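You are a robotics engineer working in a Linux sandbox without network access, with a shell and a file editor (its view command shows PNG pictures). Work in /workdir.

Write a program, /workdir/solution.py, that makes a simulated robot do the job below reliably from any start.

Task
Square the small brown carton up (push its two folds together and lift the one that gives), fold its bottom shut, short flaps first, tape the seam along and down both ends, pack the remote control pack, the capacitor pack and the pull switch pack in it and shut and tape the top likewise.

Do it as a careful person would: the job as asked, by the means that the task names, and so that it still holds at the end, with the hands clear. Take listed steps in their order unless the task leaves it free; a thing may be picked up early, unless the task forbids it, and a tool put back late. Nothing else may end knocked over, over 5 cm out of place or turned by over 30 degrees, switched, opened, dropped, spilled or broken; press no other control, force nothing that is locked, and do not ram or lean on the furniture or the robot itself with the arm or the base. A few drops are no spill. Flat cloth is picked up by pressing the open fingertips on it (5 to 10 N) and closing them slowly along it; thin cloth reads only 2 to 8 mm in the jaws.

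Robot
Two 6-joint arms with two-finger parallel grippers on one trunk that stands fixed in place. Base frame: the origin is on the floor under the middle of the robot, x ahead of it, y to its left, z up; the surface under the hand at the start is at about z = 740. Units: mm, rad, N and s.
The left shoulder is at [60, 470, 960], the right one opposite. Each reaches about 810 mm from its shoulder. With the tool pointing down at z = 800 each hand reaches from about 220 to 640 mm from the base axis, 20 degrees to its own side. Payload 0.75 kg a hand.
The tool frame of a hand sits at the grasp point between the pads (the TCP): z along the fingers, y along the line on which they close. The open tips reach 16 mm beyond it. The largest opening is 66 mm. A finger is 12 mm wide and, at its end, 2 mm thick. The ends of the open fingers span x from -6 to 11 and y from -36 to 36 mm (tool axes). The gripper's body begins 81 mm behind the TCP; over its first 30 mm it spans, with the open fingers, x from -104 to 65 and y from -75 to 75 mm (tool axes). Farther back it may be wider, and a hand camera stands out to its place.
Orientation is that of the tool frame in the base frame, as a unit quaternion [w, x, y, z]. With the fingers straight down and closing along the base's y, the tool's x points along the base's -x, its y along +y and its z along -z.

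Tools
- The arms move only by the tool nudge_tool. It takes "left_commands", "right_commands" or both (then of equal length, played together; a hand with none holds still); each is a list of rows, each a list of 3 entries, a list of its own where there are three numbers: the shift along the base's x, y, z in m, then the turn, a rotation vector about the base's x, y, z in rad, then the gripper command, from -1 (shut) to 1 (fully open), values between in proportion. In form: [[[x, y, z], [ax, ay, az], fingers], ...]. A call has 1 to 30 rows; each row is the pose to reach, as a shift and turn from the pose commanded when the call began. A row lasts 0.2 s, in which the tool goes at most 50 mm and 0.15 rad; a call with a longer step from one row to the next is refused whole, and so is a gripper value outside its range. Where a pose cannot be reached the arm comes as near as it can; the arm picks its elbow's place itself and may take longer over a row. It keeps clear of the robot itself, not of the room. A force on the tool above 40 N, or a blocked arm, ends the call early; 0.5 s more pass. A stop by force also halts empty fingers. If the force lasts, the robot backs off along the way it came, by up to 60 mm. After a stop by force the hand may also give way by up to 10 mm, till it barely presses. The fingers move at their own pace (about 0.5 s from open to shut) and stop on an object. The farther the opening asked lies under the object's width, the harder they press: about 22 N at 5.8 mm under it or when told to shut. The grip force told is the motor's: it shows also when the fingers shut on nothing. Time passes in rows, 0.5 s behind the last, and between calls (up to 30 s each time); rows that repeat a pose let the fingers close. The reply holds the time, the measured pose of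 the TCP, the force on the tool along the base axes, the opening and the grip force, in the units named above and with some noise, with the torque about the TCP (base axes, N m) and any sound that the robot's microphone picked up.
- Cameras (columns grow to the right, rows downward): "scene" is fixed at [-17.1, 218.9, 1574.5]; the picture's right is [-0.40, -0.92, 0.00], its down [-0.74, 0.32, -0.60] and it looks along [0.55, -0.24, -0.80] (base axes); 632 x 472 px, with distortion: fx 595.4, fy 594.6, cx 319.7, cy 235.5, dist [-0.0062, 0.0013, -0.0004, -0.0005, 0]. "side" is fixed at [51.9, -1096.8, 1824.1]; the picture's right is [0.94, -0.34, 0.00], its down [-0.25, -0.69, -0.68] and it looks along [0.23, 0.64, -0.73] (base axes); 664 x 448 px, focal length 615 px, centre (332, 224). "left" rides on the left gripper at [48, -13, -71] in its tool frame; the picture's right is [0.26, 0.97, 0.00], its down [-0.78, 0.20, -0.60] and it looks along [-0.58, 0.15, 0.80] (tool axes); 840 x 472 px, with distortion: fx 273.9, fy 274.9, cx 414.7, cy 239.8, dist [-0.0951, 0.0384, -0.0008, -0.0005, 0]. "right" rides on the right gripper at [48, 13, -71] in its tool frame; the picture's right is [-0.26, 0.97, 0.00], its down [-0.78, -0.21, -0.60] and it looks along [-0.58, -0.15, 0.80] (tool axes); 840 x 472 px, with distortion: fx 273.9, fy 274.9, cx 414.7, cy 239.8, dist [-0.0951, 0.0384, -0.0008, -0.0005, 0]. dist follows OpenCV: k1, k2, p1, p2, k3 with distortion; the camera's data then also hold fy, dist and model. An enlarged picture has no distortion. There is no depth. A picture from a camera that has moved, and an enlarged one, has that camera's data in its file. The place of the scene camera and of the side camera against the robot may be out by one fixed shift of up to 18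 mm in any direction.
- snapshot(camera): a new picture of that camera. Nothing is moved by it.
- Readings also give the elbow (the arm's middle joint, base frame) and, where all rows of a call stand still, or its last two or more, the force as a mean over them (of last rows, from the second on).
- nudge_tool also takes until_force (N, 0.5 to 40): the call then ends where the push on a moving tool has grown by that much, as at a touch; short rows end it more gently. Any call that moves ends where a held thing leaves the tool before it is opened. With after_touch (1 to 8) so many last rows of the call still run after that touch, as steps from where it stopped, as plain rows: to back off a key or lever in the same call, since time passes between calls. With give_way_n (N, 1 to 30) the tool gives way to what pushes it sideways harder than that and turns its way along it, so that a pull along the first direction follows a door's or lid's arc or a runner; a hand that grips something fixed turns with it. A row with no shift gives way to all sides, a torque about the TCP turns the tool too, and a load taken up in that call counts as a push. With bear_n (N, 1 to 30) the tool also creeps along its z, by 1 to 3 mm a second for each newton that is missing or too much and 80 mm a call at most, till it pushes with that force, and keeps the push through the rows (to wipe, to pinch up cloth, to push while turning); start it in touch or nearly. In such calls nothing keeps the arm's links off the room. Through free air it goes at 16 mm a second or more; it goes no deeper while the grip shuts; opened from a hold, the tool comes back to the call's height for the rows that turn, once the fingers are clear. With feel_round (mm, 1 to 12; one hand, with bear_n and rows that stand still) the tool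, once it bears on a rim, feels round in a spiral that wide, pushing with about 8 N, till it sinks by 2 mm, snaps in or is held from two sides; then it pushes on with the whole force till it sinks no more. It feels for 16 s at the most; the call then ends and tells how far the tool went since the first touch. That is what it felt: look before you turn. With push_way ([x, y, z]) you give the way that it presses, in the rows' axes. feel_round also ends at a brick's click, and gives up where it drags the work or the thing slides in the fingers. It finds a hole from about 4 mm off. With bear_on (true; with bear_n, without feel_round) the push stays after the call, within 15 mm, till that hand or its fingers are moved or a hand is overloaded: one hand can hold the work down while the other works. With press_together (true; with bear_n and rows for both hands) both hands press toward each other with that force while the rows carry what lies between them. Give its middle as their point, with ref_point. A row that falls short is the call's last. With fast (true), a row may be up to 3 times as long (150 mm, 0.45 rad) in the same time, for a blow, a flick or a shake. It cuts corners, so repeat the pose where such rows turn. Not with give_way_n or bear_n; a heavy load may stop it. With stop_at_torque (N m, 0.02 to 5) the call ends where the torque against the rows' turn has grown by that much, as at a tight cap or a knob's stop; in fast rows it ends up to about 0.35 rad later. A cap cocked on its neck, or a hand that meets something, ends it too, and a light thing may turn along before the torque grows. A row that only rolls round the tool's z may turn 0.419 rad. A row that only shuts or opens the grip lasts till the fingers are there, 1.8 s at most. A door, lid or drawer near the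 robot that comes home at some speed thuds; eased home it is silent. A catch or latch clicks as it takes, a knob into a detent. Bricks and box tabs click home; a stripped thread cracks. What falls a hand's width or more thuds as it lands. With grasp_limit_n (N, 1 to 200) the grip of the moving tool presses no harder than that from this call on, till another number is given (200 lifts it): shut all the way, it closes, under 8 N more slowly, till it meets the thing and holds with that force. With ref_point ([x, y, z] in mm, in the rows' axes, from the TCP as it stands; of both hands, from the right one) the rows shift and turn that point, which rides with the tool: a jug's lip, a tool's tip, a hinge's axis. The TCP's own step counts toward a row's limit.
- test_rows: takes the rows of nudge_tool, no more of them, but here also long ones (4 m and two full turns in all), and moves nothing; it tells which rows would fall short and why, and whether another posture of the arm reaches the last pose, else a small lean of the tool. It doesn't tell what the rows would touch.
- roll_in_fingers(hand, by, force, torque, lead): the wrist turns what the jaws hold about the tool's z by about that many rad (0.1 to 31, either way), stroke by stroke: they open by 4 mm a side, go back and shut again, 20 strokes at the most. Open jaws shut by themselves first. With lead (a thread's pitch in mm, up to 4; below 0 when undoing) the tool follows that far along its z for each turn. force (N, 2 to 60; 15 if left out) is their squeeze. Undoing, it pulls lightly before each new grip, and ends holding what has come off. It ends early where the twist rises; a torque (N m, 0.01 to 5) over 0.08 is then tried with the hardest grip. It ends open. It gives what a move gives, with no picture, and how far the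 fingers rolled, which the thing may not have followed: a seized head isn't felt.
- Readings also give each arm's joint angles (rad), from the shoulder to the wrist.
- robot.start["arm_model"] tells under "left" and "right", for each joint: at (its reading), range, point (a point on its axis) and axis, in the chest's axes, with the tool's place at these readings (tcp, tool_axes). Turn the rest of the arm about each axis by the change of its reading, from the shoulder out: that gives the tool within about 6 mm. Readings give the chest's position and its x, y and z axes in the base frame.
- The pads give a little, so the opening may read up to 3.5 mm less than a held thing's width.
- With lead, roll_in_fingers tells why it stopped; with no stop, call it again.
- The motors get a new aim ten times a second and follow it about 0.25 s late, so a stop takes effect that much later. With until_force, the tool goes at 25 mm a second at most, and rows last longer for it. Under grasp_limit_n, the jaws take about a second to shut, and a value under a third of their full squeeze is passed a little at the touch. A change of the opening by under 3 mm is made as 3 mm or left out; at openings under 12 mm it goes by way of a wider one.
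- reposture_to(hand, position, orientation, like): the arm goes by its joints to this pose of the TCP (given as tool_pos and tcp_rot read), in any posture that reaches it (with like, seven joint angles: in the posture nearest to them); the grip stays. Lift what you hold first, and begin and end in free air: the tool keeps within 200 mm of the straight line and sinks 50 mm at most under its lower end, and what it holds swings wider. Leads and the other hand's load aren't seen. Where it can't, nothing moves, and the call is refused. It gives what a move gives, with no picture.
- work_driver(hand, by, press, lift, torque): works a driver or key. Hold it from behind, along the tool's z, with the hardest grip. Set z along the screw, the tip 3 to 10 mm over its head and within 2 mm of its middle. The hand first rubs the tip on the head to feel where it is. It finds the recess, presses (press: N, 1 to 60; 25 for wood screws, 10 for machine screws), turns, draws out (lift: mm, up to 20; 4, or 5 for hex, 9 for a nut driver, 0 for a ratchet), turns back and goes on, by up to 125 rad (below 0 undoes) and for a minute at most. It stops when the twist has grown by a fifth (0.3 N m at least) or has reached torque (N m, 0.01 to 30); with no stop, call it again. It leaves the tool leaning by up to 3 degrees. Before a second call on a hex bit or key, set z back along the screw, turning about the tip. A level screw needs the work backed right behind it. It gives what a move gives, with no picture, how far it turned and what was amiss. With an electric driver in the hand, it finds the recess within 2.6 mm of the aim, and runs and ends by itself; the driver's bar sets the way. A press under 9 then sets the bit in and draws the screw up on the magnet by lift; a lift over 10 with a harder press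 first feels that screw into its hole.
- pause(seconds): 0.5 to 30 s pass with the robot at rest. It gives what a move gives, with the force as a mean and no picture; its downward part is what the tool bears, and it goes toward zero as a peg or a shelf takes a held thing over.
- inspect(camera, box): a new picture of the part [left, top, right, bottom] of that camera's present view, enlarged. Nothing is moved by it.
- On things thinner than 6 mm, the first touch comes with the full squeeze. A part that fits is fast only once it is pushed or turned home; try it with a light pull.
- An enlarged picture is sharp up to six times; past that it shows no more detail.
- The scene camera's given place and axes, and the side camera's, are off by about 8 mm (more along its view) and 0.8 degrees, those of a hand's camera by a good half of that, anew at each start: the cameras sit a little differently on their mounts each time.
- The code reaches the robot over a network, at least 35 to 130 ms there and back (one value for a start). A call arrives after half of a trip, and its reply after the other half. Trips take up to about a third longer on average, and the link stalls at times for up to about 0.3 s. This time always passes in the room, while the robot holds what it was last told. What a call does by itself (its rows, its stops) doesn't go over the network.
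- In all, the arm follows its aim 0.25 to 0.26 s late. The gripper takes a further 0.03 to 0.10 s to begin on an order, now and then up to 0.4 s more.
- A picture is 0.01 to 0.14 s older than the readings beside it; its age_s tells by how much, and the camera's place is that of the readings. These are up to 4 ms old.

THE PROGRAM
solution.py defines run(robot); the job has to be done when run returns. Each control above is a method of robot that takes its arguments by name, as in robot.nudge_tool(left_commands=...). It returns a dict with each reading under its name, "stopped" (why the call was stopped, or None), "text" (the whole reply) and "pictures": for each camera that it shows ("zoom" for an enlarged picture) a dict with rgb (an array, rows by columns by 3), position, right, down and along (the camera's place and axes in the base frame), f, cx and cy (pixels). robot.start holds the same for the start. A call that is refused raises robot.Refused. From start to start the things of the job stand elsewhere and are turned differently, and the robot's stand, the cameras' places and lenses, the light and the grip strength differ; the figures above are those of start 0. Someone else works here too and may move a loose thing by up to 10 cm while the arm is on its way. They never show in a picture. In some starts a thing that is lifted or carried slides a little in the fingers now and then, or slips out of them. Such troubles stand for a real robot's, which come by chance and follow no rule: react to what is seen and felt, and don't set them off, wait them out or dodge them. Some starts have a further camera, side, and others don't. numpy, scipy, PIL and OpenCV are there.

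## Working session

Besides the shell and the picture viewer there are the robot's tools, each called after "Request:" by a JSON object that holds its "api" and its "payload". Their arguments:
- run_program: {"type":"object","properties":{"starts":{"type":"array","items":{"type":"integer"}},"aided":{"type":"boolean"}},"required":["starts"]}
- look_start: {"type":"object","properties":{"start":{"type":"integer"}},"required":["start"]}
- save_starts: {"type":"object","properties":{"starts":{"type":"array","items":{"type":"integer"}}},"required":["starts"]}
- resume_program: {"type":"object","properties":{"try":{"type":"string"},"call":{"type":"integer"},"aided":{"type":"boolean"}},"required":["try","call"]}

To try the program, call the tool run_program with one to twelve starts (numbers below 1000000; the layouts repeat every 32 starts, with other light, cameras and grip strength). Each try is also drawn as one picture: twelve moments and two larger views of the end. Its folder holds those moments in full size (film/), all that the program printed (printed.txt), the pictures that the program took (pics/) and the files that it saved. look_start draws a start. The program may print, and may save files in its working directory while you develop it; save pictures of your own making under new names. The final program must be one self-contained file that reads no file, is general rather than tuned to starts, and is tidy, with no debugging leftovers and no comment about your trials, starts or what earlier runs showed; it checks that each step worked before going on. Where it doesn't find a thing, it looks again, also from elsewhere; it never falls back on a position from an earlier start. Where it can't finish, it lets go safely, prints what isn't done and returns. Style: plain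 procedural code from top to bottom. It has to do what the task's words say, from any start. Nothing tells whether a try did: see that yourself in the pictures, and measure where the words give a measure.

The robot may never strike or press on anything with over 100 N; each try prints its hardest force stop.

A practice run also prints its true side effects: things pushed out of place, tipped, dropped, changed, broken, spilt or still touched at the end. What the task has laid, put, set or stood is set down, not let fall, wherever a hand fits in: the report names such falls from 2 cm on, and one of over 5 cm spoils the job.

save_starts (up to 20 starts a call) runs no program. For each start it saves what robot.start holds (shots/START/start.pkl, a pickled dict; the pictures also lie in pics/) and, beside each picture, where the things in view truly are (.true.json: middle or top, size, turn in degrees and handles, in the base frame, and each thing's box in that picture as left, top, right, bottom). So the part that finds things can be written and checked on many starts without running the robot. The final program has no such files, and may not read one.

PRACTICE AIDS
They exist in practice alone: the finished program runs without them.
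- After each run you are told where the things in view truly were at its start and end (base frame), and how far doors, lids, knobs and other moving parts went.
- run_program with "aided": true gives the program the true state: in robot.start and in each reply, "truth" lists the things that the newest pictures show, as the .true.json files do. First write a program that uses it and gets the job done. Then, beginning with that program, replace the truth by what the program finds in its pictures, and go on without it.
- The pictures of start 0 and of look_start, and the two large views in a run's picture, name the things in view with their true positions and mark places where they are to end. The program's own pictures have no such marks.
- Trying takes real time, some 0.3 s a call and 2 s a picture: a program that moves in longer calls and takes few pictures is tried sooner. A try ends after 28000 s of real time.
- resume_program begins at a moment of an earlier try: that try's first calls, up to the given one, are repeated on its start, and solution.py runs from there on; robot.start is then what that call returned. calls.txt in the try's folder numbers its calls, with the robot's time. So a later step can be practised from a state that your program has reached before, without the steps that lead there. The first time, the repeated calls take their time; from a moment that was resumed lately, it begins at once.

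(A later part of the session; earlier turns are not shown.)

```bash
cd /workdir; ls; wc -l src/*.py
```

```text
__pycache__
dev
pics
runs
shots
solution.py
src
start0
tools
view
   32 src/dev0.py
  102 src/dev1.py
  345 src/p1_base.py
  427 src/p2_vision.py
  376 src/p3_steps.py
  222 src/p4_tape.py
  114 src/p5_job.py
   20 src/x1.py
   19 src/x2.py
    1 src/x3.py
 1658 total
```

```bash
cd /workdir; cat src/p1_base.py
```

```text
"""Erects a small carton, tapes its bottom, packs three packs in it and tapes its top.

Units are mm, N and degrees (joint angles in rad), in the robot's base frame.
"""
import cv2
import numpy as np
from scipy.optimize import least_squares
from scipy.spatial.transform import Rotation

# ---------------------------------------------------------------- geometry


def V(*a):
    return np.array(a, float)


O, X, Y, Z = V(0, 0, 0), V(1, 0, 0), V(0, 1, 0), V(0, 0, 1)
TABLE = 740.0
norm = np.linalg.norm


def unit(v):
    return np.asarray(v, float) / norm(v)


def sind(d):
    return np.sin(np.radians(d))


def cosd(d):
    return np.cos(np.radians(d))


def wrap(d, period=360):
    return (d + period / 2) % period - period / 2


def rotvec(v):
    return cv2.Rodrigues(np.asarray(v, float))[0]


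def logrot(R):
    return Rotation.from_matrix(R).as_rotvec()


def turn(axis, d):
    return rotvec(unit(axis) * np.radians(d))


def ry(d):
    c, s = cosd(d), sind(d)
    return np.array([[c, 0, s], [0, 1, 0], [-s, 0, c]])


def rz(d):
    c, s = cosd(d), sind(d)
    return np.array([[c, -s, 0], [s, c, 0], [0, 0, 1]])


def heading(d):
    return V(cosd(d), sind(d), 0)


def frame(z, y):
    """Tool axes with the fingers along z, closing as nearly along y as they can."""
    z = unit(z)
    y = unit(y - z * (y @ z))
    return np.column_stack([np.cross(y, z), y, z])


def lean(d, by, roll=0):
    """Tool axes that point down, leaning `by` toward the level direction d, jaws across d."""
    return frame(unit(d) * sind(by) - Z * cosd(by), np.cross(Z, d)) @ rz(roll)


def grid(*axes):
    return np.stack(np.meshgrid(*axes, indexing='ij'), -1).reshape(-1, len(axes)).astype(float)


# ---------------------------------------------------------------- arm model

HANDS = ('left', 'right')
SIDE = {'left': 1, 'right': -1}
SHOULDER = {'left': V(60, 470, 960), 'right': V(60, -470, 960)}
MIRROR = {'left': V(-1, 1, 1, -1, 1, -1), 'right': V(1, 1, 1, 1, 1, 1)}
UPPER_ARM, ELBOW_BEND, FOREARM, HAND = 305.9, 0.196, 300.0, 199.7
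JOINT_MIN = V(-3.054, -1.815, 0.035, -3.054, -1.832, -3.054)
JOINT_MAX = V(3.054, 1.221, 3.106, 3.054, 2.199, 3.054)
STIFFNESS = V(80, 280, 270, 70, 140, 10) * 1000          # N mm / rad
FRICTION = V(.0024, .0117, .0096, .0038, .0043, .0034)   # rad by which a joint trails
REACH = 598                                              # shoulder to wrist
TIP = V(0, 0, 16)


def forward(h, a):
    """TCP, tool axes, Jacobian and the joints' places for six joint angles."""
    a = np.degrees(a)
    R1 = rz(a[0])
    shoulder = SHOULDER[h]
    elbow = shoulder + R1 @ ry(a[1] + np.degrees(ELBOW_BEND))[:, 2] * UPPER_ARM
    R3 = R1 @ ry(a[1] + a[2])
    wrist = elbow + R3[:, 2] * FOREARM
    R4 = R3 @ rz(a[3])
    R = R4 @ ry(a[4]) @ rz(a[5])
    p = wrist + R[:, 2] * HAND
    axes = np.array([Z, R1[:, 1], R1[:, 1], R3[:, 2], R4[:, 1], R[:, 2]])
    joints = np.array([shoulder, shoulder, elbow, wrist, wrist, wrist])
    return p, R, np.vstack([np.cross(axes, p - joints).T, axes.T]), joints


def tool(h, a):
    return forward(h, a)[:2]


def wrist_reach(h, p, R):
    return norm(p - R[:, 2] * HAND - SHOULDER[h])


def drawn_in(h, p, R):
    """The pose, brought toward the shoulder on the level as far as it takes to be within easy reach."""
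    d = p - R[:, 2] * HAND - SHOULDER[h]
    return p - unit(d * (1, 1, 0)) * max(0, norm(d[:2]) - np.sqrt((REACH - 18) ** 2 - d[2] ** 2)), R


def inverse(h, p, R, flipped):
    """Joint angles for a pose, with the wrist bent one way or, flipped, the other."""
    d = p - R[:, 2] * HAND - SHOULDER[h]
    elbow = np.arccos(np.clip((d @ d - UPPER_ARM ** 2 - FOREARM ** 2) / (2 * UPPER_ARM * FOREARM), -1, 1))
    rise = np.arctan2(np.hypot(d[0], d[1]), d[2])
    rise -= np.arctan2(FOREARM * np.sin(elbow), UPPER_ARM + FOREARM * np.cos(elbow))
    a1, a2, a3 = np.arctan2(d[1], d[0]), rise - ELBOW_BEND, elbow + ELBOW_BEND
    M = (rz(np.degrees(a1)) @ ry(np.degrees(a2 + a3))).T @ R
    s = -1 if flipped else 1
    return V(a1, a2, a3, np.arctan2(s * M[1, 2], s * M[0, 2]), s * np.arccos(np.clip(M[2, 2], -1, 1)),
             np.arctan2(s * M[2, 1], -s * M[2, 0]))


def inverse_near(h, p, R, near):
    """The joint angles for a pose that follow on from `near` without a jump."""
    both = [inverse(h, p, R, flipped) for flipped in (False, True)]
    for a in both:
        a[[3, 5]] = near[[3, 5]] + wrap(a[[3, 5]] - near[[3, 5]], 2 * np.pi)
    return min(both, key=lambda a: np.abs(a - near).sum())


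def reachable(h, p, R, a):
    return wrist_reach(h, p, R) < REACH and np.all(a > JOINT_MIN) and np.all(a < JOINT_MAX)


def sag(h, a):
    """How far the arm's own weight turns each joint from its command."""
    p, _, J, joints = forward(h, a)

    def moment(d):
        return np.cross(d, -Z * 1e-6) @ J[3:]
    return (moment(joints[2] - joints[0]) * V(0, 23, 0, 0, 0, 0)
            + moment(joints[3] - joints).diagonal() * V(0, 30.4, 28, 0, 0, 0)
            + moment(p - joints[3]) * V(0, 13.6, 12.5, 38, 18.3, 0))


# ---------------------------------------------------------------- motion
# A waypoint is (TCP, tool axes, grip, push); None, or a short tuple, keeps what there is.
# The push is a force on the world, made by commanding the soft joints that much too far.

STATE = {}
ARM = {h: {} for h in HANDS}


def call(name, **arguments):
    """One robot call; keeps its readings and what was heard."""
    reply = getattr(STATE['robot'], name)(**arguments)
    if 'left_tool_pos' in reply:
        take_readings(reply)
    STATE['heard'] += ' '.join(line for line in reply['text'].split('\n') if line.startswith('heard'))
    return reply


def take_readings(reply):
    for h, arm in ARM.items():
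        w, x, y, z = reply[h + '_tcp_rot']
        told = V(*reply[h + '_joint angles'])[[0, 1, 3, 4, 5, 6]] * MIRROR[h]
        finer = inverse_near(h, V(*reply[h + '_tool_pos']), Rotation.from_quat([x, y, z, w]).as_matrix(), told)
        arm['read'] = finer if np.abs(finer - told).max() < .004 else told
        arm['p'], arm['R'] = tool(h, arm['read'] + arm['offset'])
        arm['opening'], arm['force'] = reply[h + '_opening'], V(*reply[h + '_force'])


def begin(robot):
    STATE.clear()
    STATE.update(robot=robot, heard='')
    for arm in ARM.values():
        arm.clear()
        arm.update(offset=np.zeros(6), holds=[], grip=1.0, push_at=O, load=0.0, load_at=O)
    take_readings(robot.start)
    for h in HANDS:
        hold_still(h)


def set_aim(h, a, **more):
    ARM[h].update(aim=a, **more)
    ARM[h]['aim_p'], ARM[h]['aim_R'] = tool(h, a)


def reposture(h, a, trail):
    arm = ARM[h]
    command = a - arm['offset'] - sag(h, a) + trail + lead(h, a, O)
    p, R = tool(h, command)
    x, y, z, w = Rotation.from_matrix(R).as_quat()
    reply = call('reposture_to', hand=h, position=p.tolist(), orientation=[float(v) for v in (w, x, y, z)],
                 like=np.insert(command * MIRROR[h], 2, 0).tolist())
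    set_aim(h, a, command=(p, R), trail=trail, trim=np.zeros(6), push=O)
    return reply


def hold_still(h):
    """Makes the place where the arm is its aim, with no push."""
    reposture(h, ARM[h]['read'] + ARM[h]['offset'], np.zeros(6))


def lead(h, a, push):
    """The joint offsets that give this push and bear the load in the hand."""
    arm = ARM[h]
    _, R, J, _ = forward(h, a)
    pairs = (push, arm['push_at']), (Z * arm['load'], arm['load_at'])
    return sum(J.T @ np.r_[f, np.cross(R @ r, f)] for f, r in pairs) / STIFFNESS


def command_rows(h, rows):
    """nudge_tool rows for rows of (joint angles, grip, push), and the arm's state behind them."""
    arm = ARM[h]
    p0, R0 = last_p, last_R = arm['command']
    before, trail = arm['aim'] + lead(h, arm['aim'], arm['push']), arm['trail']
    out = []
    for a, grip, push in rows:
        led = a + lead(h, a, push)
        trail, before = np.clip(trail + 4 * (led - before), -FRICTION, FRICTION), led
        p, R = tool(h, led - arm['offset'] - sag(h, a) + trail + arm['trim'])
        step, spin = p - last_p, logrot(R @ last_R.T)
        last_p = last_p + step * min(1, 49.5 / (norm(step) + 1e-9))
        last_R = rotvec(spin * min(1, .148 / (norm(spin) + 1e-9))) @ last_R
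        out.append([((last_p - p0) / 1000).tolist(), logrot(last_R @ R0.T).tolist(), float(grip)])
    return out, dict(a=a, command=(last_p, last_R), trail=trail, grip=grip, push=push)


def play(rows, **options):
    for i in range(0, len(next(iter(rows.values()))), 30):
        made = {h: command_rows(h, rows[h][i:i + 30]) for h in rows}
        reply = call('nudge_tool', **{h + '_commands': made[h][0] for h in rows}, **options)
        for h in rows:
            set_aim(h, **made[h][1])
        if reply['stopped']:
            for h in HANDS:
                hold_still(h)
            raise RuntimeError('an arm was stopped: ' + str(reply['stopped']))


def plan_rows(ways, step, spin, by_joints):
    """Rows of (joint angles, grip, push) that take the hands through their waypoints together."""
    now = {h: (ARM[h]['aim_p'], ARM[h]['aim_R'], ARM[h]['grip'], ARM[h]['push']) for h in ways}
    angles = {h: ARM[h]['aim'] for h in ways}
    rows = {h: [] for h in ways}
    for goals in zip(*ways.values()):
        goal = {h: tuple(old if new is None else new for old, new in zip(now[h], tuple(g) + (None,) * 3))
                for h, g in zip(ways, goals)}
        tracks, count = {}, 1
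        for h in ways:
            (p0, R0), (p1, R1) = now[h][:2], goal[h][:2]
            track = [angles[h]]
            end = inverse(h, p1, R1, angles[h][4] < 0)
            for u in np.linspace(0, 1, 13)[1:]:
                if by_joints:
                    a = angles[h] + (end - angles[h]) * u
                    p, R = (p1, R1) if u == 1 else tool(h, a)
                else:
                    p, R = p0 + (p1 - p0) * u, rotvec(logrot(R1 @ R0.T) * u) @ R0
                    a = inverse_near(h, p, R, track[-1])
                if not reachable(h, p, R, a):
                    raise RuntimeError('the %s arm cannot reach %s' % (h, np.round(p)))
                pa, Ra = tool(h, track[-1])
                need = max(norm(p - pa) / step, norm(logrot(R @ Ra.T)) / spin, np.abs(a - track[-1]).max() / .16)
                count = max(count, int(np.ceil(12 * need - 1e-3)))
                track.append(a)
            tracks[h] = np.array(track)
        for h in ways:
            for u in np.arange(1, count + 1) / count:
                angles[h] = V(*[np.interp(u * 12, range(13), column) for column in tracks[h].T])
                rows[h].append((angles[h], goal[h][2], now[h][3] + (goal[h][3] - now[h][3]) * u))
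        now = goal
    return rows


def move(left=None, right=None, step=30, spin=.11, dwell=0, by_joints=False, **options):
    """Takes one hand or both through lists of waypoints, at `step` mm a row at the most."""
    ways = {h: way for h, way in zip(HANDS, (left, right)) if way}
    rows = plan_rows(ways, step, spin, by_joints)
    play({h: r + r[-1:] * dwell for h, r in rows.items()}, **options)


def go(h, *waypoints, **options):
    move(**{h: list(waypoints)}, **options)


def both(*pairs, **options):
    move([pair[0] for pair in pairs], [pair[1] for pair in pairs], **options)


def shift(h, d, **options):
    go(h, (ARM[h]['aim_p'] + d, None, None, O), **options)


def set_grip(h, grip, dwell=1, **options):
    go(h, (None, None, grip), dwell=dwell, **options)


def swing(h, p, R, grip=None, flipped=False):
    """Goes to a pose in free air by the joints, whatever posture the arm is in."""
    arm = ARM[h]
    a = inverse(h, p, R, flipped)
    if not reachable(h, p, R, a):
        raise RuntimeError('the %s arm cannot reach %s' % (h, np.round(p)))
    if grip is not None and grip != arm['grip']:
        set_grip(h, grip, 0)
    reply = reposture(h, a, np.clip(4 * (a - arm['aim']), -FRICTION, FRICTION))
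    if reply['stopped'] or np.abs(arm['read'] + arm['offset'] - a).max() > .1:
        hold_still(h)
        raise RuntimeError('the %s arm did not get to %s' % (h, np.round(p)))


def settle(*hands):
    """Corrects what the arms, in free air, are short of their aims."""
    hands = [h for h in hands if norm(ARM[h]['p'] - ARM[h]['aim_p']) > 1.5]
    for h in hands:
        arm = ARM[h]
        error = arm['aim'] - arm['offset'] - arm['read']
        taken_up = np.sign(error) * FRICTION * np.where(error * arm['trail'] > 0, 1, .7)
        arm['trail'] = np.where(np.abs(error) > .002, taken_up, arm['trail'])
        arm['trim'] = arm['trim'] + error * .7
    if hands:
        play({h: [(ARM[h]['aim'], ARM[h]['grip'], ARM[h]['push'])] for h in hands})


def wait(seconds):
    call('pause', seconds=seconds)
```

```bash
cd /workdir; cat src/p2_vision.py
```

```text
# ---------------------------------------------------------------- pictures
# A colour is a weighting of log R, G and B that is greater on a thing than round it.

LIGHT, BROWN = V(1, 1, 1) / 3, V(2, -1, -1)
CORNERS = grid((-1, 1), (-1, 1), (-1, 1))
HAND_PARTS = [(V(-12, 0, -90), V(32, 80, 18)), (V(-8, 0, -150), V(36, 38, 50)), (V(-80, 0, -120), V(40, 26, 32)),
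              (V(38, 0, -78), V(24, 24, 14))]


def project(view, points):
    fx, fy, cx, cy, k1, k2, p1, p2 = view['lens']
    x, y, z = np.moveaxis((points - view['position']) @ view['axes'], -1, 0)
    x, y = x / np.maximum(z, 1), y / np.maximum(z, 1)
    r2 = np.minimum(x * x + y * y, 4.5)
    bend = 1 + k1 * r2 + k2 * r2 * r2
    return np.stack([cx + fx * (x * bend + 2 * p1 * x * y + p2 * (r2 + 2 * x * x)),
                     cy + fy * (y * bend + p1 * (r2 + 2 * y * y) + 2 * p2 * x * y)], -1)


def sample(image, pixels):
    """The image's values at these pixels; nan outside it."""
    flat = pixels.reshape(-1, 2).astype(np.float32)
    rows = np.vstack([flat, np.zeros((512 - len(flat) % 512, 2), np.float32)]).reshape(-1, 512, 2)
    values = cv2.remap(image, rows, None, cv2.INTER_LINEAR, borderValue=np.nan)
    return values.ravel()[:len(flat)].reshape(pixels.shape[:-1])


def camera_pose(h, read, offset, mount):
    p, R = tool(h, read + offset)
    return p + R @ mount[0], R @ mount[1]


def finger_points(sign, opening):
    """Points, in tool axes, that span the blade and the root of a finger."""
    blade = [(x, sign * (opening / 2 + y), 17 - d) for d in np.linspace(0, 70, 8)
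             for x in (-2 - .36 * d, 8.5 + .2 * d) for y in (.1 * d - 1, 3.5 + .42 * d)]
    root = grid(np.linspace(-30, 22, 5), sign * (opening / 2 + np.linspace(7, 36, 4)), np.linspace(-75, -36, 5))
    return [np.array(blade), root]


def robot_mask(view):
    """Where the arms, and what they hold, hide the room in a picture."""
    mask = np.zeros(view['rgb'].shape[:2], np.uint8)
    for h, arm in ARM.items():
        parts = finger_points(1, arm['opening']) + finger_points(-1, arm['opening']) + arm['holds']
        links = []
        if h != view['name']:
            parts = parts + [middle + CORNERS * half for middle, half in HAND_PARTS]
            shoulder, _, elbow, wrist = forward(h, arm['read'] + arm['offset'])[3][:4]
            links = [np.vstack([a + (b - a) * u + CORNERS * 42 for u in np.linspace(0, 1, 6)])
                     for a, b in ((shoulder, elbow), (elbow, wrist))]
        for points in [arm['p'] + part @ arm['R'].T for part in parts] + links:
            points = points[(points - view['position']) @ view['axes'][:, 2] > 8]
            if len(points) > 2:
                cv2.fillConvexPoly(mask, cv2.convexHull(project(view, points).clip(-4000, 4000).astype(np.int32)), 1)
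    return cv2.dilate(mask, np.ones((7, 7), np.uint8)) > 0


def view_of(name, picture):
    """A picture with its camera where, as far as is known, it truly is."""
    axes = np.column_stack([picture[k] for k in ('right', 'down', 'along')])
    view = dict(name=name, rgb=picture['rgb'], position=V(*picture['position']), axes=axes, features={},
                lens=(picture['f'], picture.get('fy', picture['f']), picture['cx'], picture['cy'],
                      *picture.get('dist', (0, 0, 0, 0))[:4]))
    if name in HANDS:
        arm = ARM[name]
        if 'told_mount' not in arm:
            arm['mount'] = arm['told_mount'] = (view['position'] - arm['p']) @ arm['R'], arm['R'].T @ axes
        R = axes @ arm['told_mount'][1].T
        view['read'] = inverse_near(name, view['position'] - R @ arm['told_mount'][0], R, arm['read'])
        view['position'], view['axes'] = camera_pose(name, view['read'], arm['offset'], arm['mount'])
    view['hidden'] = robot_mask(view)
    return view


def snapshot(name):
    return view_of(name, call('snapshot', camera=name)['pictures'][name])


def feature(view, colour, blur=1.0):
    """How much of a colour each pixel has; nan where the robot hides it."""
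    key = (*colour, blur)
    if key not in view['features']:
        image = np.log(view['rgb'] + np.float32(12)) @ np.float32(colour)
        view['features'][key] = np.where(view['hidden'], np.float32('nan'), cv2.GaussianBlur(image, (0, 0), blur))
    return view['features'][key]


# ---------------------------------------------------------------- fitting shapes to edges
# A shape is a set of blocks: (middles, axes, half sizes). Its outline in a view is a set of short
# pieces: (block, [start, end, a point toward the inside] in its axes, whether the room lies behind).

EDGE_SIDES = np.array([np.insert(side, k, 0) for k in range(3) for side in grid((-1, 1), (-1, 1))])
EDGE_WAYS = 1 - np.abs(EDGE_SIDES)


def moved(shape, R, about, to):
    middles, axes, halves = shape
    return to + (middles - about) @ R.T, R @ axes, halves


def piece_points(shape, pieces):
    block, local = pieces[:2]
    return shape[0][block, None] + local @ shape[1][block].transpose(0, 2, 1)


def outline(view, shape, length=22):
    middles, axes, halves = shape
    eyes = np.einsum('nij,ni->nj', axes, view['position'] - middles)
    on_rim = np.sum(EDGE_SIDES * eyes[:, None] > halves[:, None], 2) == 1
    block, edge = np.nonzero(on_rim & (halves @ EDGE_WAYS.T > 4))
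    way, middle = EDGE_WAYS[edge], EDGE_SIDES[edge] * halves[block]
    inward = np.cross(way, eyes[block] - middle)
    inward *= (-np.sign(np.sum(inward * middle, 1)) / norm(inward, axis=1))[:, None]
    half = np.sum(way * halves[block], 1) - 2
    count = np.maximum(1, np.round(2 * half / length)).astype(int)
    k = np.repeat(np.arange(len(count)), count)
    cuts = (np.arange(len(k)) - (np.cumsum(count) - count)[k])[:, None] + (0, 1, .5)
    local = middle[k, None] + ((2 * cuts / count[k, None] - 1) * half[k, None])[..., None] * way[k, None]
    local[:, 2] += inward[k]
    block = block[k]
    start, end, inside = piece_points(shape, (block, local)).transpose(1, 0, 2)
    rays = start + end - inside - view['position']
    distance = norm(rays, axis=1)
    steps = np.einsum('nij,mi->mnj', axes, rays / distance[:, None]) + 1e-9
    t0, t1 = (-halves - eyes) / steps, (halves - eyes) / steps
    enter, leave = np.minimum(t0, t1).max(2), np.maximum(t0, t1).min(2)
    behind = np.where((enter < leave) & (leave > 0), enter, np.inf).min(1) - distance
    seen = behind > 4.5
    return block[seen], local[seen], np.isinf(behind[seen])


def piece_pixels(view, shape, pieces):
    """Both ends of each piece in the picture, and its normal toward the inside."""
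    start, end, inside = project(view, piece_points(shape, pieces)).transpose(1, 0, 2)
    normal = (end - start)[:, ::-1] * (1, -1)
    normal *= np.sign(np.sum(normal * (inside - (start + end) / 2), 1))[:, None]
    return start, end, normal / (norm(normal, axis=1)[:, None] + 1e-9)


def edge_profiles(view, shape, pieces, colour, reach):
    """How strong a step of the right kind lies at each half pixel across each piece."""
    start, end, normal = piece_pixels(view, shape, pieces)
    across = np.arange(-reach - 1.5, reach + 1.6, .5)
    along = start[:, None] + (end - start)[:, None] * np.linspace(0, 1, 8)[:, None]
    pixels = along[:, None] + (across[:, None] * normal[:, None])[:, :, None]
    tone, light = (sample(feature(view, c), pixels).mean(2) for c in (colour, LIGHT))
    tone, light = tone[:, 6:] - tone[:, :-6], light[:, 6:] - light[:, :-6]
    strength = np.where(pieces[2][:, None], tone, np.maximum(light, -.6 * light))
    strength[norm(end - start, axis=1) < 4] = np.nan
    return across[3:-3], strength, (start + end) / 2, normal


def find_edges(view, shape, pieces, colour, reach):
    """The picture's edges within `reach` pixels of the pieces, and how many pieces were in sight."""
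    across, strength, middle, normal = edge_profiles(view, shape, pieces, colour, reach + 1)
    in_sight = np.isfinite(strength[:, len(across) // 2])
    before, here, after = strength[:, :-2], strength[:, 1:-1], strength[:, 2:]
    peaks = np.where((here >= before) & (here > after) & (here > .08), here, 0)
    rank = np.tanh(peaks / .3) * np.exp(-.5 * (across[1:-1] / reach) ** 2)
    found = np.flatnonzero(in_sight & (rank.max(1) > 0))
    at = found, rank[found].argmax(1)
    offset = across[1:-1][at[1]] + .25 * (after[at] - before[at]) / (2 * here[at] - before[at] - after[at])
    return dict(view=view, pieces=tuple(part[found] for part in pieces), normal=normal[found], in_sight=in_sight.sum(),
                pixel=middle[found] + offset[:, None] * normal[found], weight=np.tanh(here[at] / .25))


def misses(edges, shape):
    middles = piece_points(shape, edges['pieces'])[:, :2].mean(1)
    return np.sum((project(edges['view'], middles) - edges['pixel']) * edges['normal'], 1)


def solve(all_edges, model, start, prior, spread, tolerance):
    """The parameters for which model(parameters, view) lies on the edges found; stray ones count little."""
    def residuals(x):
        parts = [(x - prior) / spread]
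        for edges in all_edges:
            miss = misses(edges, model(x, edges['view'])) / tolerance
            parts.append(edges['weight'] * miss / (1 + miss * miss) ** .4)
        return np.concatenate(parts)
    return least_squares(residuals, start, x_scale=spread, ftol=1e-3, max_nfev=15).x


def refine(views, model, prior, spread, colour, reaches, pieces=outline):
    """Fits a model to ever nearer edges. Gives its parameters and the share of its outline that is met."""
    x = prior
    for reach in reaches:
        all_edges = [find_edges(view, model(x, view), pieces(view, model(x, view)), colour, reach) for view in views]
        x = solve(all_edges, model, x, prior, spread, reach / 2.5)
    met = sum(np.sum(np.abs(misses(edges, model(x, edges['view']))) < 2.5) for edges in all_edges)
    return x, met / (sum(edges['in_sight'] for edges in all_edges) + 4), all_edges


def search(views, shape, about, colour, span, swing_by, step=8):
    """The shift (x, y) and turn on the table that lay a shape's outline best on its colour's borders."""
    shifts = grid(*[np.arange(-(span // step), span // step + 1) * step] * 2, [0])
    size = norm((shape[0] - about)[:, :2], axis=1).max() + shape[2].max()
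    turns = np.linspace(-swing_by, swing_by, 1 + 2 * int(np.ceil(np.radians(swing_by) * size / step / 1.5)))
    scores = np.zeros((len(turns), len(shifts)))
    for view in views:
        blur = step * view['lens'][0] / norm(about - view['position']) / 2.5
        image = feature(view, colour, round(max(1, blur)))
        for row, by in zip(scores, turns):
            turned = moved(shape, rz(by), about, about)
            pieces = outline(view, turned, 30)
            start, end, inside = piece_points(turned, pieces)[pieces[2]].transpose(1, 0, 2)
            middle = (start + end) / 2
            inner, outer = (sample(image, project(view, middle + (inside - middle) * d + shifts[:, None]))
                            for d in (.8 * step, -.8 * step))
            row += np.nansum(np.tanh((inner - outer) / .2), 1)
    best = np.unravel_index(scores.argmax(), scores.shape)
    return V(*shifts[best[1]][:2], turns[best[0]])


# ---------------------------------------------------------------- the carton
# Its axes: u along the long walls, v across, w along the tube. `square` is the angle at its folds.
# Flaps go round from a long one, at the +w end first; 0 is in line with the wall, 90 is shut.

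LONG, WIDE, BOARD = 220.0, 150.0, 3.5
LONG_FLAPS, SHORT_FLAPS = [4, 6], [5, 7]    # in a state's `fit`: x, y, yaw, square and the four flaps


def carton_blocks(square, flaps):
    u, v = X, heading(square)
    middles, axes, halves = [], [], []
    for i, (along, across) in enumerate(((u, v), (-v, u), (-u, -v), (v, -u))):
        length, apart, hinge, flap = (LONG, WIDE, 50.5, 76.8) if i % 2 == 0 else (WIDE, LONG, 47.5, 75)
        out = V(-along[1], along[0], 0)
        wall = across * apart / 2 + out * BOARD / 2
        middles.append(wall)
        axes.append([along, out, Z])
        halves.append((length / 2, BOARD / 2, hinge))
        for end, angle in ((1, flaps[i]), (-1, flaps[i + 4])):
            way = Z * end * cosd(angle) - out * sind(angle)
            middles.append(wall + Z * end * hinge + way * flap / 2)
            axes.append([along, Z * end * sind(angle) + out * cosd(angle), way])
            halves.append((length / 2 - 2, BOARD / 2, flap / 2))
    return np.array(middles), np.array(axes).transpose(0, 2, 1), np.array(halves)


def carton_at(x, y, yaw, square=90, flaps=(0, 0, 0, 0), standing=False, other_end=0):
    """A state of the carton. yaw is that of its long walls, counted toward the left.

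    It lies on a long wall with `flaps` toward the robot, or stands with them on top.
    """
    height = (52.3 if other_end else 126) if standing else BOARD + WIDE / 2 * sind(square)
    middle, along = V(x, y, TABLE + height), heading(yaw)
    axes = rz(yaw + 180) @ turn(X, 0 if standing else 90)
    return dict(fit=V(x, y, yaw, square, *flaps), kind=(standing, other_end), middle=middle, yaw=yaw, along=along,
                across=np.cross(Z, along), square=square, flaps=V(*flaps),
                shape=moved(carton_blocks(square, [*flaps] + [other_end] * 4), axes, O, middle))


def carton_like(carton, fit):
    return carton_at(*fit[:4], fit[4:], *carton['kind'])


def support(views, carton, reach):
    """By how many pieces the carton's outline is more met than missed."""
    shape = carton['shape']
    strengths = [edge_profiles(view, shape, outline(view, shape), BROWN, reach)[1].max(1) for view in views]
    return np.nansum(np.tanh(np.concatenate(strengths).clip(0) / .2) - .55)


def altered(carton, where, value):
    fit = carton['fit'].copy()
    fit[where] = value
    return carton_like(carton, fit)


def fit_carton(views, guesses):
    """The state of the carton, sought round guesses at it, and the share of its outline that the views bear out."""
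    def refined(carton, reaches):
        fit, met, _ = refine(views, lambda x, view: carton_like(carton, x)['shape'], carton['fit'],
                             V(8, 8, 4, 4, 5, 5, 5, 5), BROWN, reaches)
        return carton_like(carton, fit), met
    options = []
    for guess in guesses:
        may_shear = guess['square'] > 10 and guess['kind'][1] == 0 and guess['flaps'][0] < 70
        for shear in (0, -12, 12) if may_shear else (0,):
            carton = altered(guess, 3, guess['square'] + shear)
            place = carton['fit'][:3] + search(views, carton['shape'], carton['middle'], BROWN, 120, 24)
            options.append(altered(carton, slice(3), place))
    options = sorted(options, key=lambda carton: -support(views, carton, 5))[:3]
    carton = max((refined(carton, (8, 4))[0] for carton in options), key=lambda carton: support(views, carton, 2))
    for i in range(4, 8) if carton['kind'][0] else ():
        turned = [altered(carton, i, angle) for angle in np.arange(-90, 91, 5)]
        carton = max([carton] + turned, key=lambda other: support(views, other, 2.5) - (other is not carton))
    return refined(carton, (4, 3))


# ---------------------------------------------------------------- the packs, the tape gun and the table
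# The gun's axes: along its handle to the nose, to the side that the roll is on, along the roll's axle.

GUN = 'tape gun'
PACKS = {'remote control pack': V(125, 50, 30), 'capacitor pack': V(75, 52, 38), 'pull switch pack': V(85, 46, 34)}
COLOURS = {'remote control pack': V(-.6, .5, .1), 'capacitor pack': V(.1, .4, -.5), 'pull switch pack': V(.4, -.5, .1),
           GUN: V(.6, -.35, -.25)}
GUN_MIDDLE = 29.0    # over the table, when it lies


def blocks(*parts):
    """A shape from (middle, turn about z, half sizes) of each block."""
    middles, turns, halves = zip(*parts)
    return np.array(middles, float), np.array([rz(by) for by in turns]), np.array(halves, float)


GUN_HANDLE = ((-88, -16.5, 0), 0, (65, 10, 15))
GUN_SHAPE = blocks(GUN_HANDLE, *[((35, 9, 0), by, (53.3, 14.3, 24)) for by in range(0, 180, 30)])
GUN_BULK = blocks(GUN_HANDLE, ((35, 9, 0), 0, (54, 54, 29)), ((112, -34, 0), 0, (42, 29, 29)))


def thing_at(name, place, gun=GUN_SHAPE):
    """The shape of a pack or of the gun that lies on the table at (x, y, yaw)."""
    shape, height = (gun, GUN_MIDDLE) if name == GUN else (blocks((O, 0, PACKS[name] / 2)), PACKS[name][2] / 2)
    return moved(shape, rz(place[2]), O, V(*place[:2], TABLE + height))


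def fit_thing(name, views, guess, span, swing_by):
    """Where a thing lies, sought that far round a guess; None if the views do not show it."""
    place = V(*guess)
    for step, span, swing_by in ((10, span, swing_by), (4, 14, 14)):
        place += search(views, thing_at(name, place), V(*place[:2], TABLE), COLOURS[name], span, swing_by, step)
    place, met, all_edges = refine(views, lambda x, view: thing_at(name, x), place, V(5, 5, 5), COLOURS[name], (5, 3))
    STATE['met'] = met
    return place if met > .5 else None


def table_edge(views):
    """The x at which the table begins, before the robot."""
    xs = np.arange(120, 330, 3)
    points = grid(xs, (-150, 0, 150), [TABLE])
    light = np.array([sample(feature(view, LIGHT), project(view, points)).reshape(len(xs), -1) for view in views])
    return xs[1 + np.nansum(np.tanh(light[:, 2:] - light[:, :-2]), 0).argmax(0)].max()


# ---------------------------------------------------------------- calibration
# The cameras sit loosely and the joints read falsely by some degrees. The open fingers show where a
# hand camera sits; the flat carton, seen from several sides, shows the joints' offsets.

OFFSET_SPREAD = np.radians([.8, .4, .5, 2, 1, 2])


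def finger_outline(view, shape):
    """The straight outer, inner and end edges of the open fingers, as pieces in tool axes."""
    outer, inner = np.linspace(3, 35, 6)[:, None], np.linspace(4, 50, 7)[:, None]
    edges = ((V(8, 36.2, 16) + outer * V(.204, .42, -1), -X), (V(-1.6, 33, 16) + inner * V(-.36, .098, -1), Y),
             (np.array([(6.5, 33, 16.2), (0, 33, 16.2)]), Y - Z))
    local = np.array([np.array([a, b, (a + b) / 2 + inward]) * (1, sign, 1)
                      for sign in (-1, 1) for points, inward in edges for a, b in zip(points, points[1:])])
    return np.zeros(len(local), int), local, np.ones(len(local), bool)


def shaken(shape, x, view):
    """A shape as it shows when the camera is off by a shift x[:3] and a turn x[3:6]."""
    return moved(shape, rotvec(np.radians(x[3:6])), view['position'], view['position'] + x[:3])


def fit_mount(h, views):
    """Finds where a hand's camera sits, from the dark fingers before the brightest of its pictures."""
    position, axes = ARM[h]['told_mount']
    rgb = np.max([view['rgb'] for view in views], 0).clip(70)
    view = dict(views[0], rgb=rgb, position=position, axes=axes, hidden=False, features={})
    hand = O[None], np.eye(3)[None], None
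    start, end, inside = finger_outline(view, hand)[1].transpose(1, 0, 2)
    shifts, middle = grid(*[np.arange(-15, 15.1, 1.5)] * 3), (start + end) / 2
    inner, outer = (sample(feature(view, LIGHT, 2), project(view, middle + (inside - middle) * d + shifts[:, None]))
                    for d in (1.5, -1.5))
    prior = np.r_[shifts[np.nansum(np.tanh((outer - inner) / .5), 1).argmax()], O]
    x, met, _ = refine([view], lambda x, view: shaken(hand, x, view), prior, V(5, 5, 5, .2, .2, .2), -LIGHT,
                       (6, 3, 1.5), finger_outline)
    if met < .6:
        raise RuntimeError('the %s camera does not show its fingers' % h)
    middles, turned, _ = shaken(hand, x, view)
    ARM[h]['mount'] = (position - middles[0]) @ turned[0], turned[0].T @ axes


def flat_carton(x):
    return carton_at(*x[:3], 2)['shape']


def sight_flat_carton(view, guess, rough):
    """The flat carton's edges in a view whose camera may be well off (rough) or a little; None if unclear."""
    if rough:
        guess = guess + search([view], flat_carton(guess), V(*guess[:2], TABLE), BROWN, 64, 12)
    shape = flat_carton(guess)
    spread, reaches = (V(15, 15, 10, 2.5, 2.5, 2.5), (12, 8, 4, 2)) if rough else (V(2, 2, 2, .3, .3, .3), (3, 2))
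    _, met, edges = refine([view], lambda x, view: shaken(shape, x, view), np.zeros(6), spread, BROWN, reaches)
    view['features'].clear()
    return edges[0] if met > .5 and len(edges[0]['pixel']) > 18 else None


def fit_offsets(sightings, guess):
    """Sets both arms' joint offsets so that all sightings agree; gives the carton's place."""
    def model(x, view):
        h = view['name']
        position, axes = camera_pose(h, view['read'], x[3:].reshape(2, 6)[HANDS.index(h)], ARM[h]['mount'])
        return moved(flat, view['axes'] @ axes.T @ rz(x[2]), (position - V(*x[:2], 0)) @ rz(x[2]), view['position'])
    flat = flat_carton(O)
    x = prior = np.r_[guess, np.zeros(12)]
    for tolerance in (30, 3):
        x = solve(sightings, model, x, prior, np.r_[50, 50, 10, OFFSET_SPREAD, OFFSET_SPREAD], tolerance)
    for h, offset in zip(HANDS, x[3:].reshape(2, 6)):
        set_aim(h, ARM[h]['aim'] + offset - ARM[h]['offset'], offset=offset)
        ARM[h]['p'], ARM[h]['R'] = tool(h, ARM[h]['read'] + offset)
    return x[:3]


def place_views(views):
    for view in views:
        h = view['name']
        view['position'], view['axes'] = camera_pose(h, view['read'], ARM[h]['offset'], ARM[h]['mount'])


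def calibrate_from(views, guess):
    """Calibrates on these views of the flat carton; gives its place, or None if they do not agree."""
    for h in HANDS:
        fit_mount(h, [view for view in views if view['name'] == h])
    for rough in (True, True, False, False):
        place_views(views)
        sightings = [edges for view in views if (edges := sight_flat_carton(view, guess, rough))]
        if min(sum(edges['view']['name'] == h for edges in sightings) for h in HANDS) < (3 if rough else 5):
            return None
        guess = fit_offsets(sightings, guess)
    place_views(views)
    return guess
```

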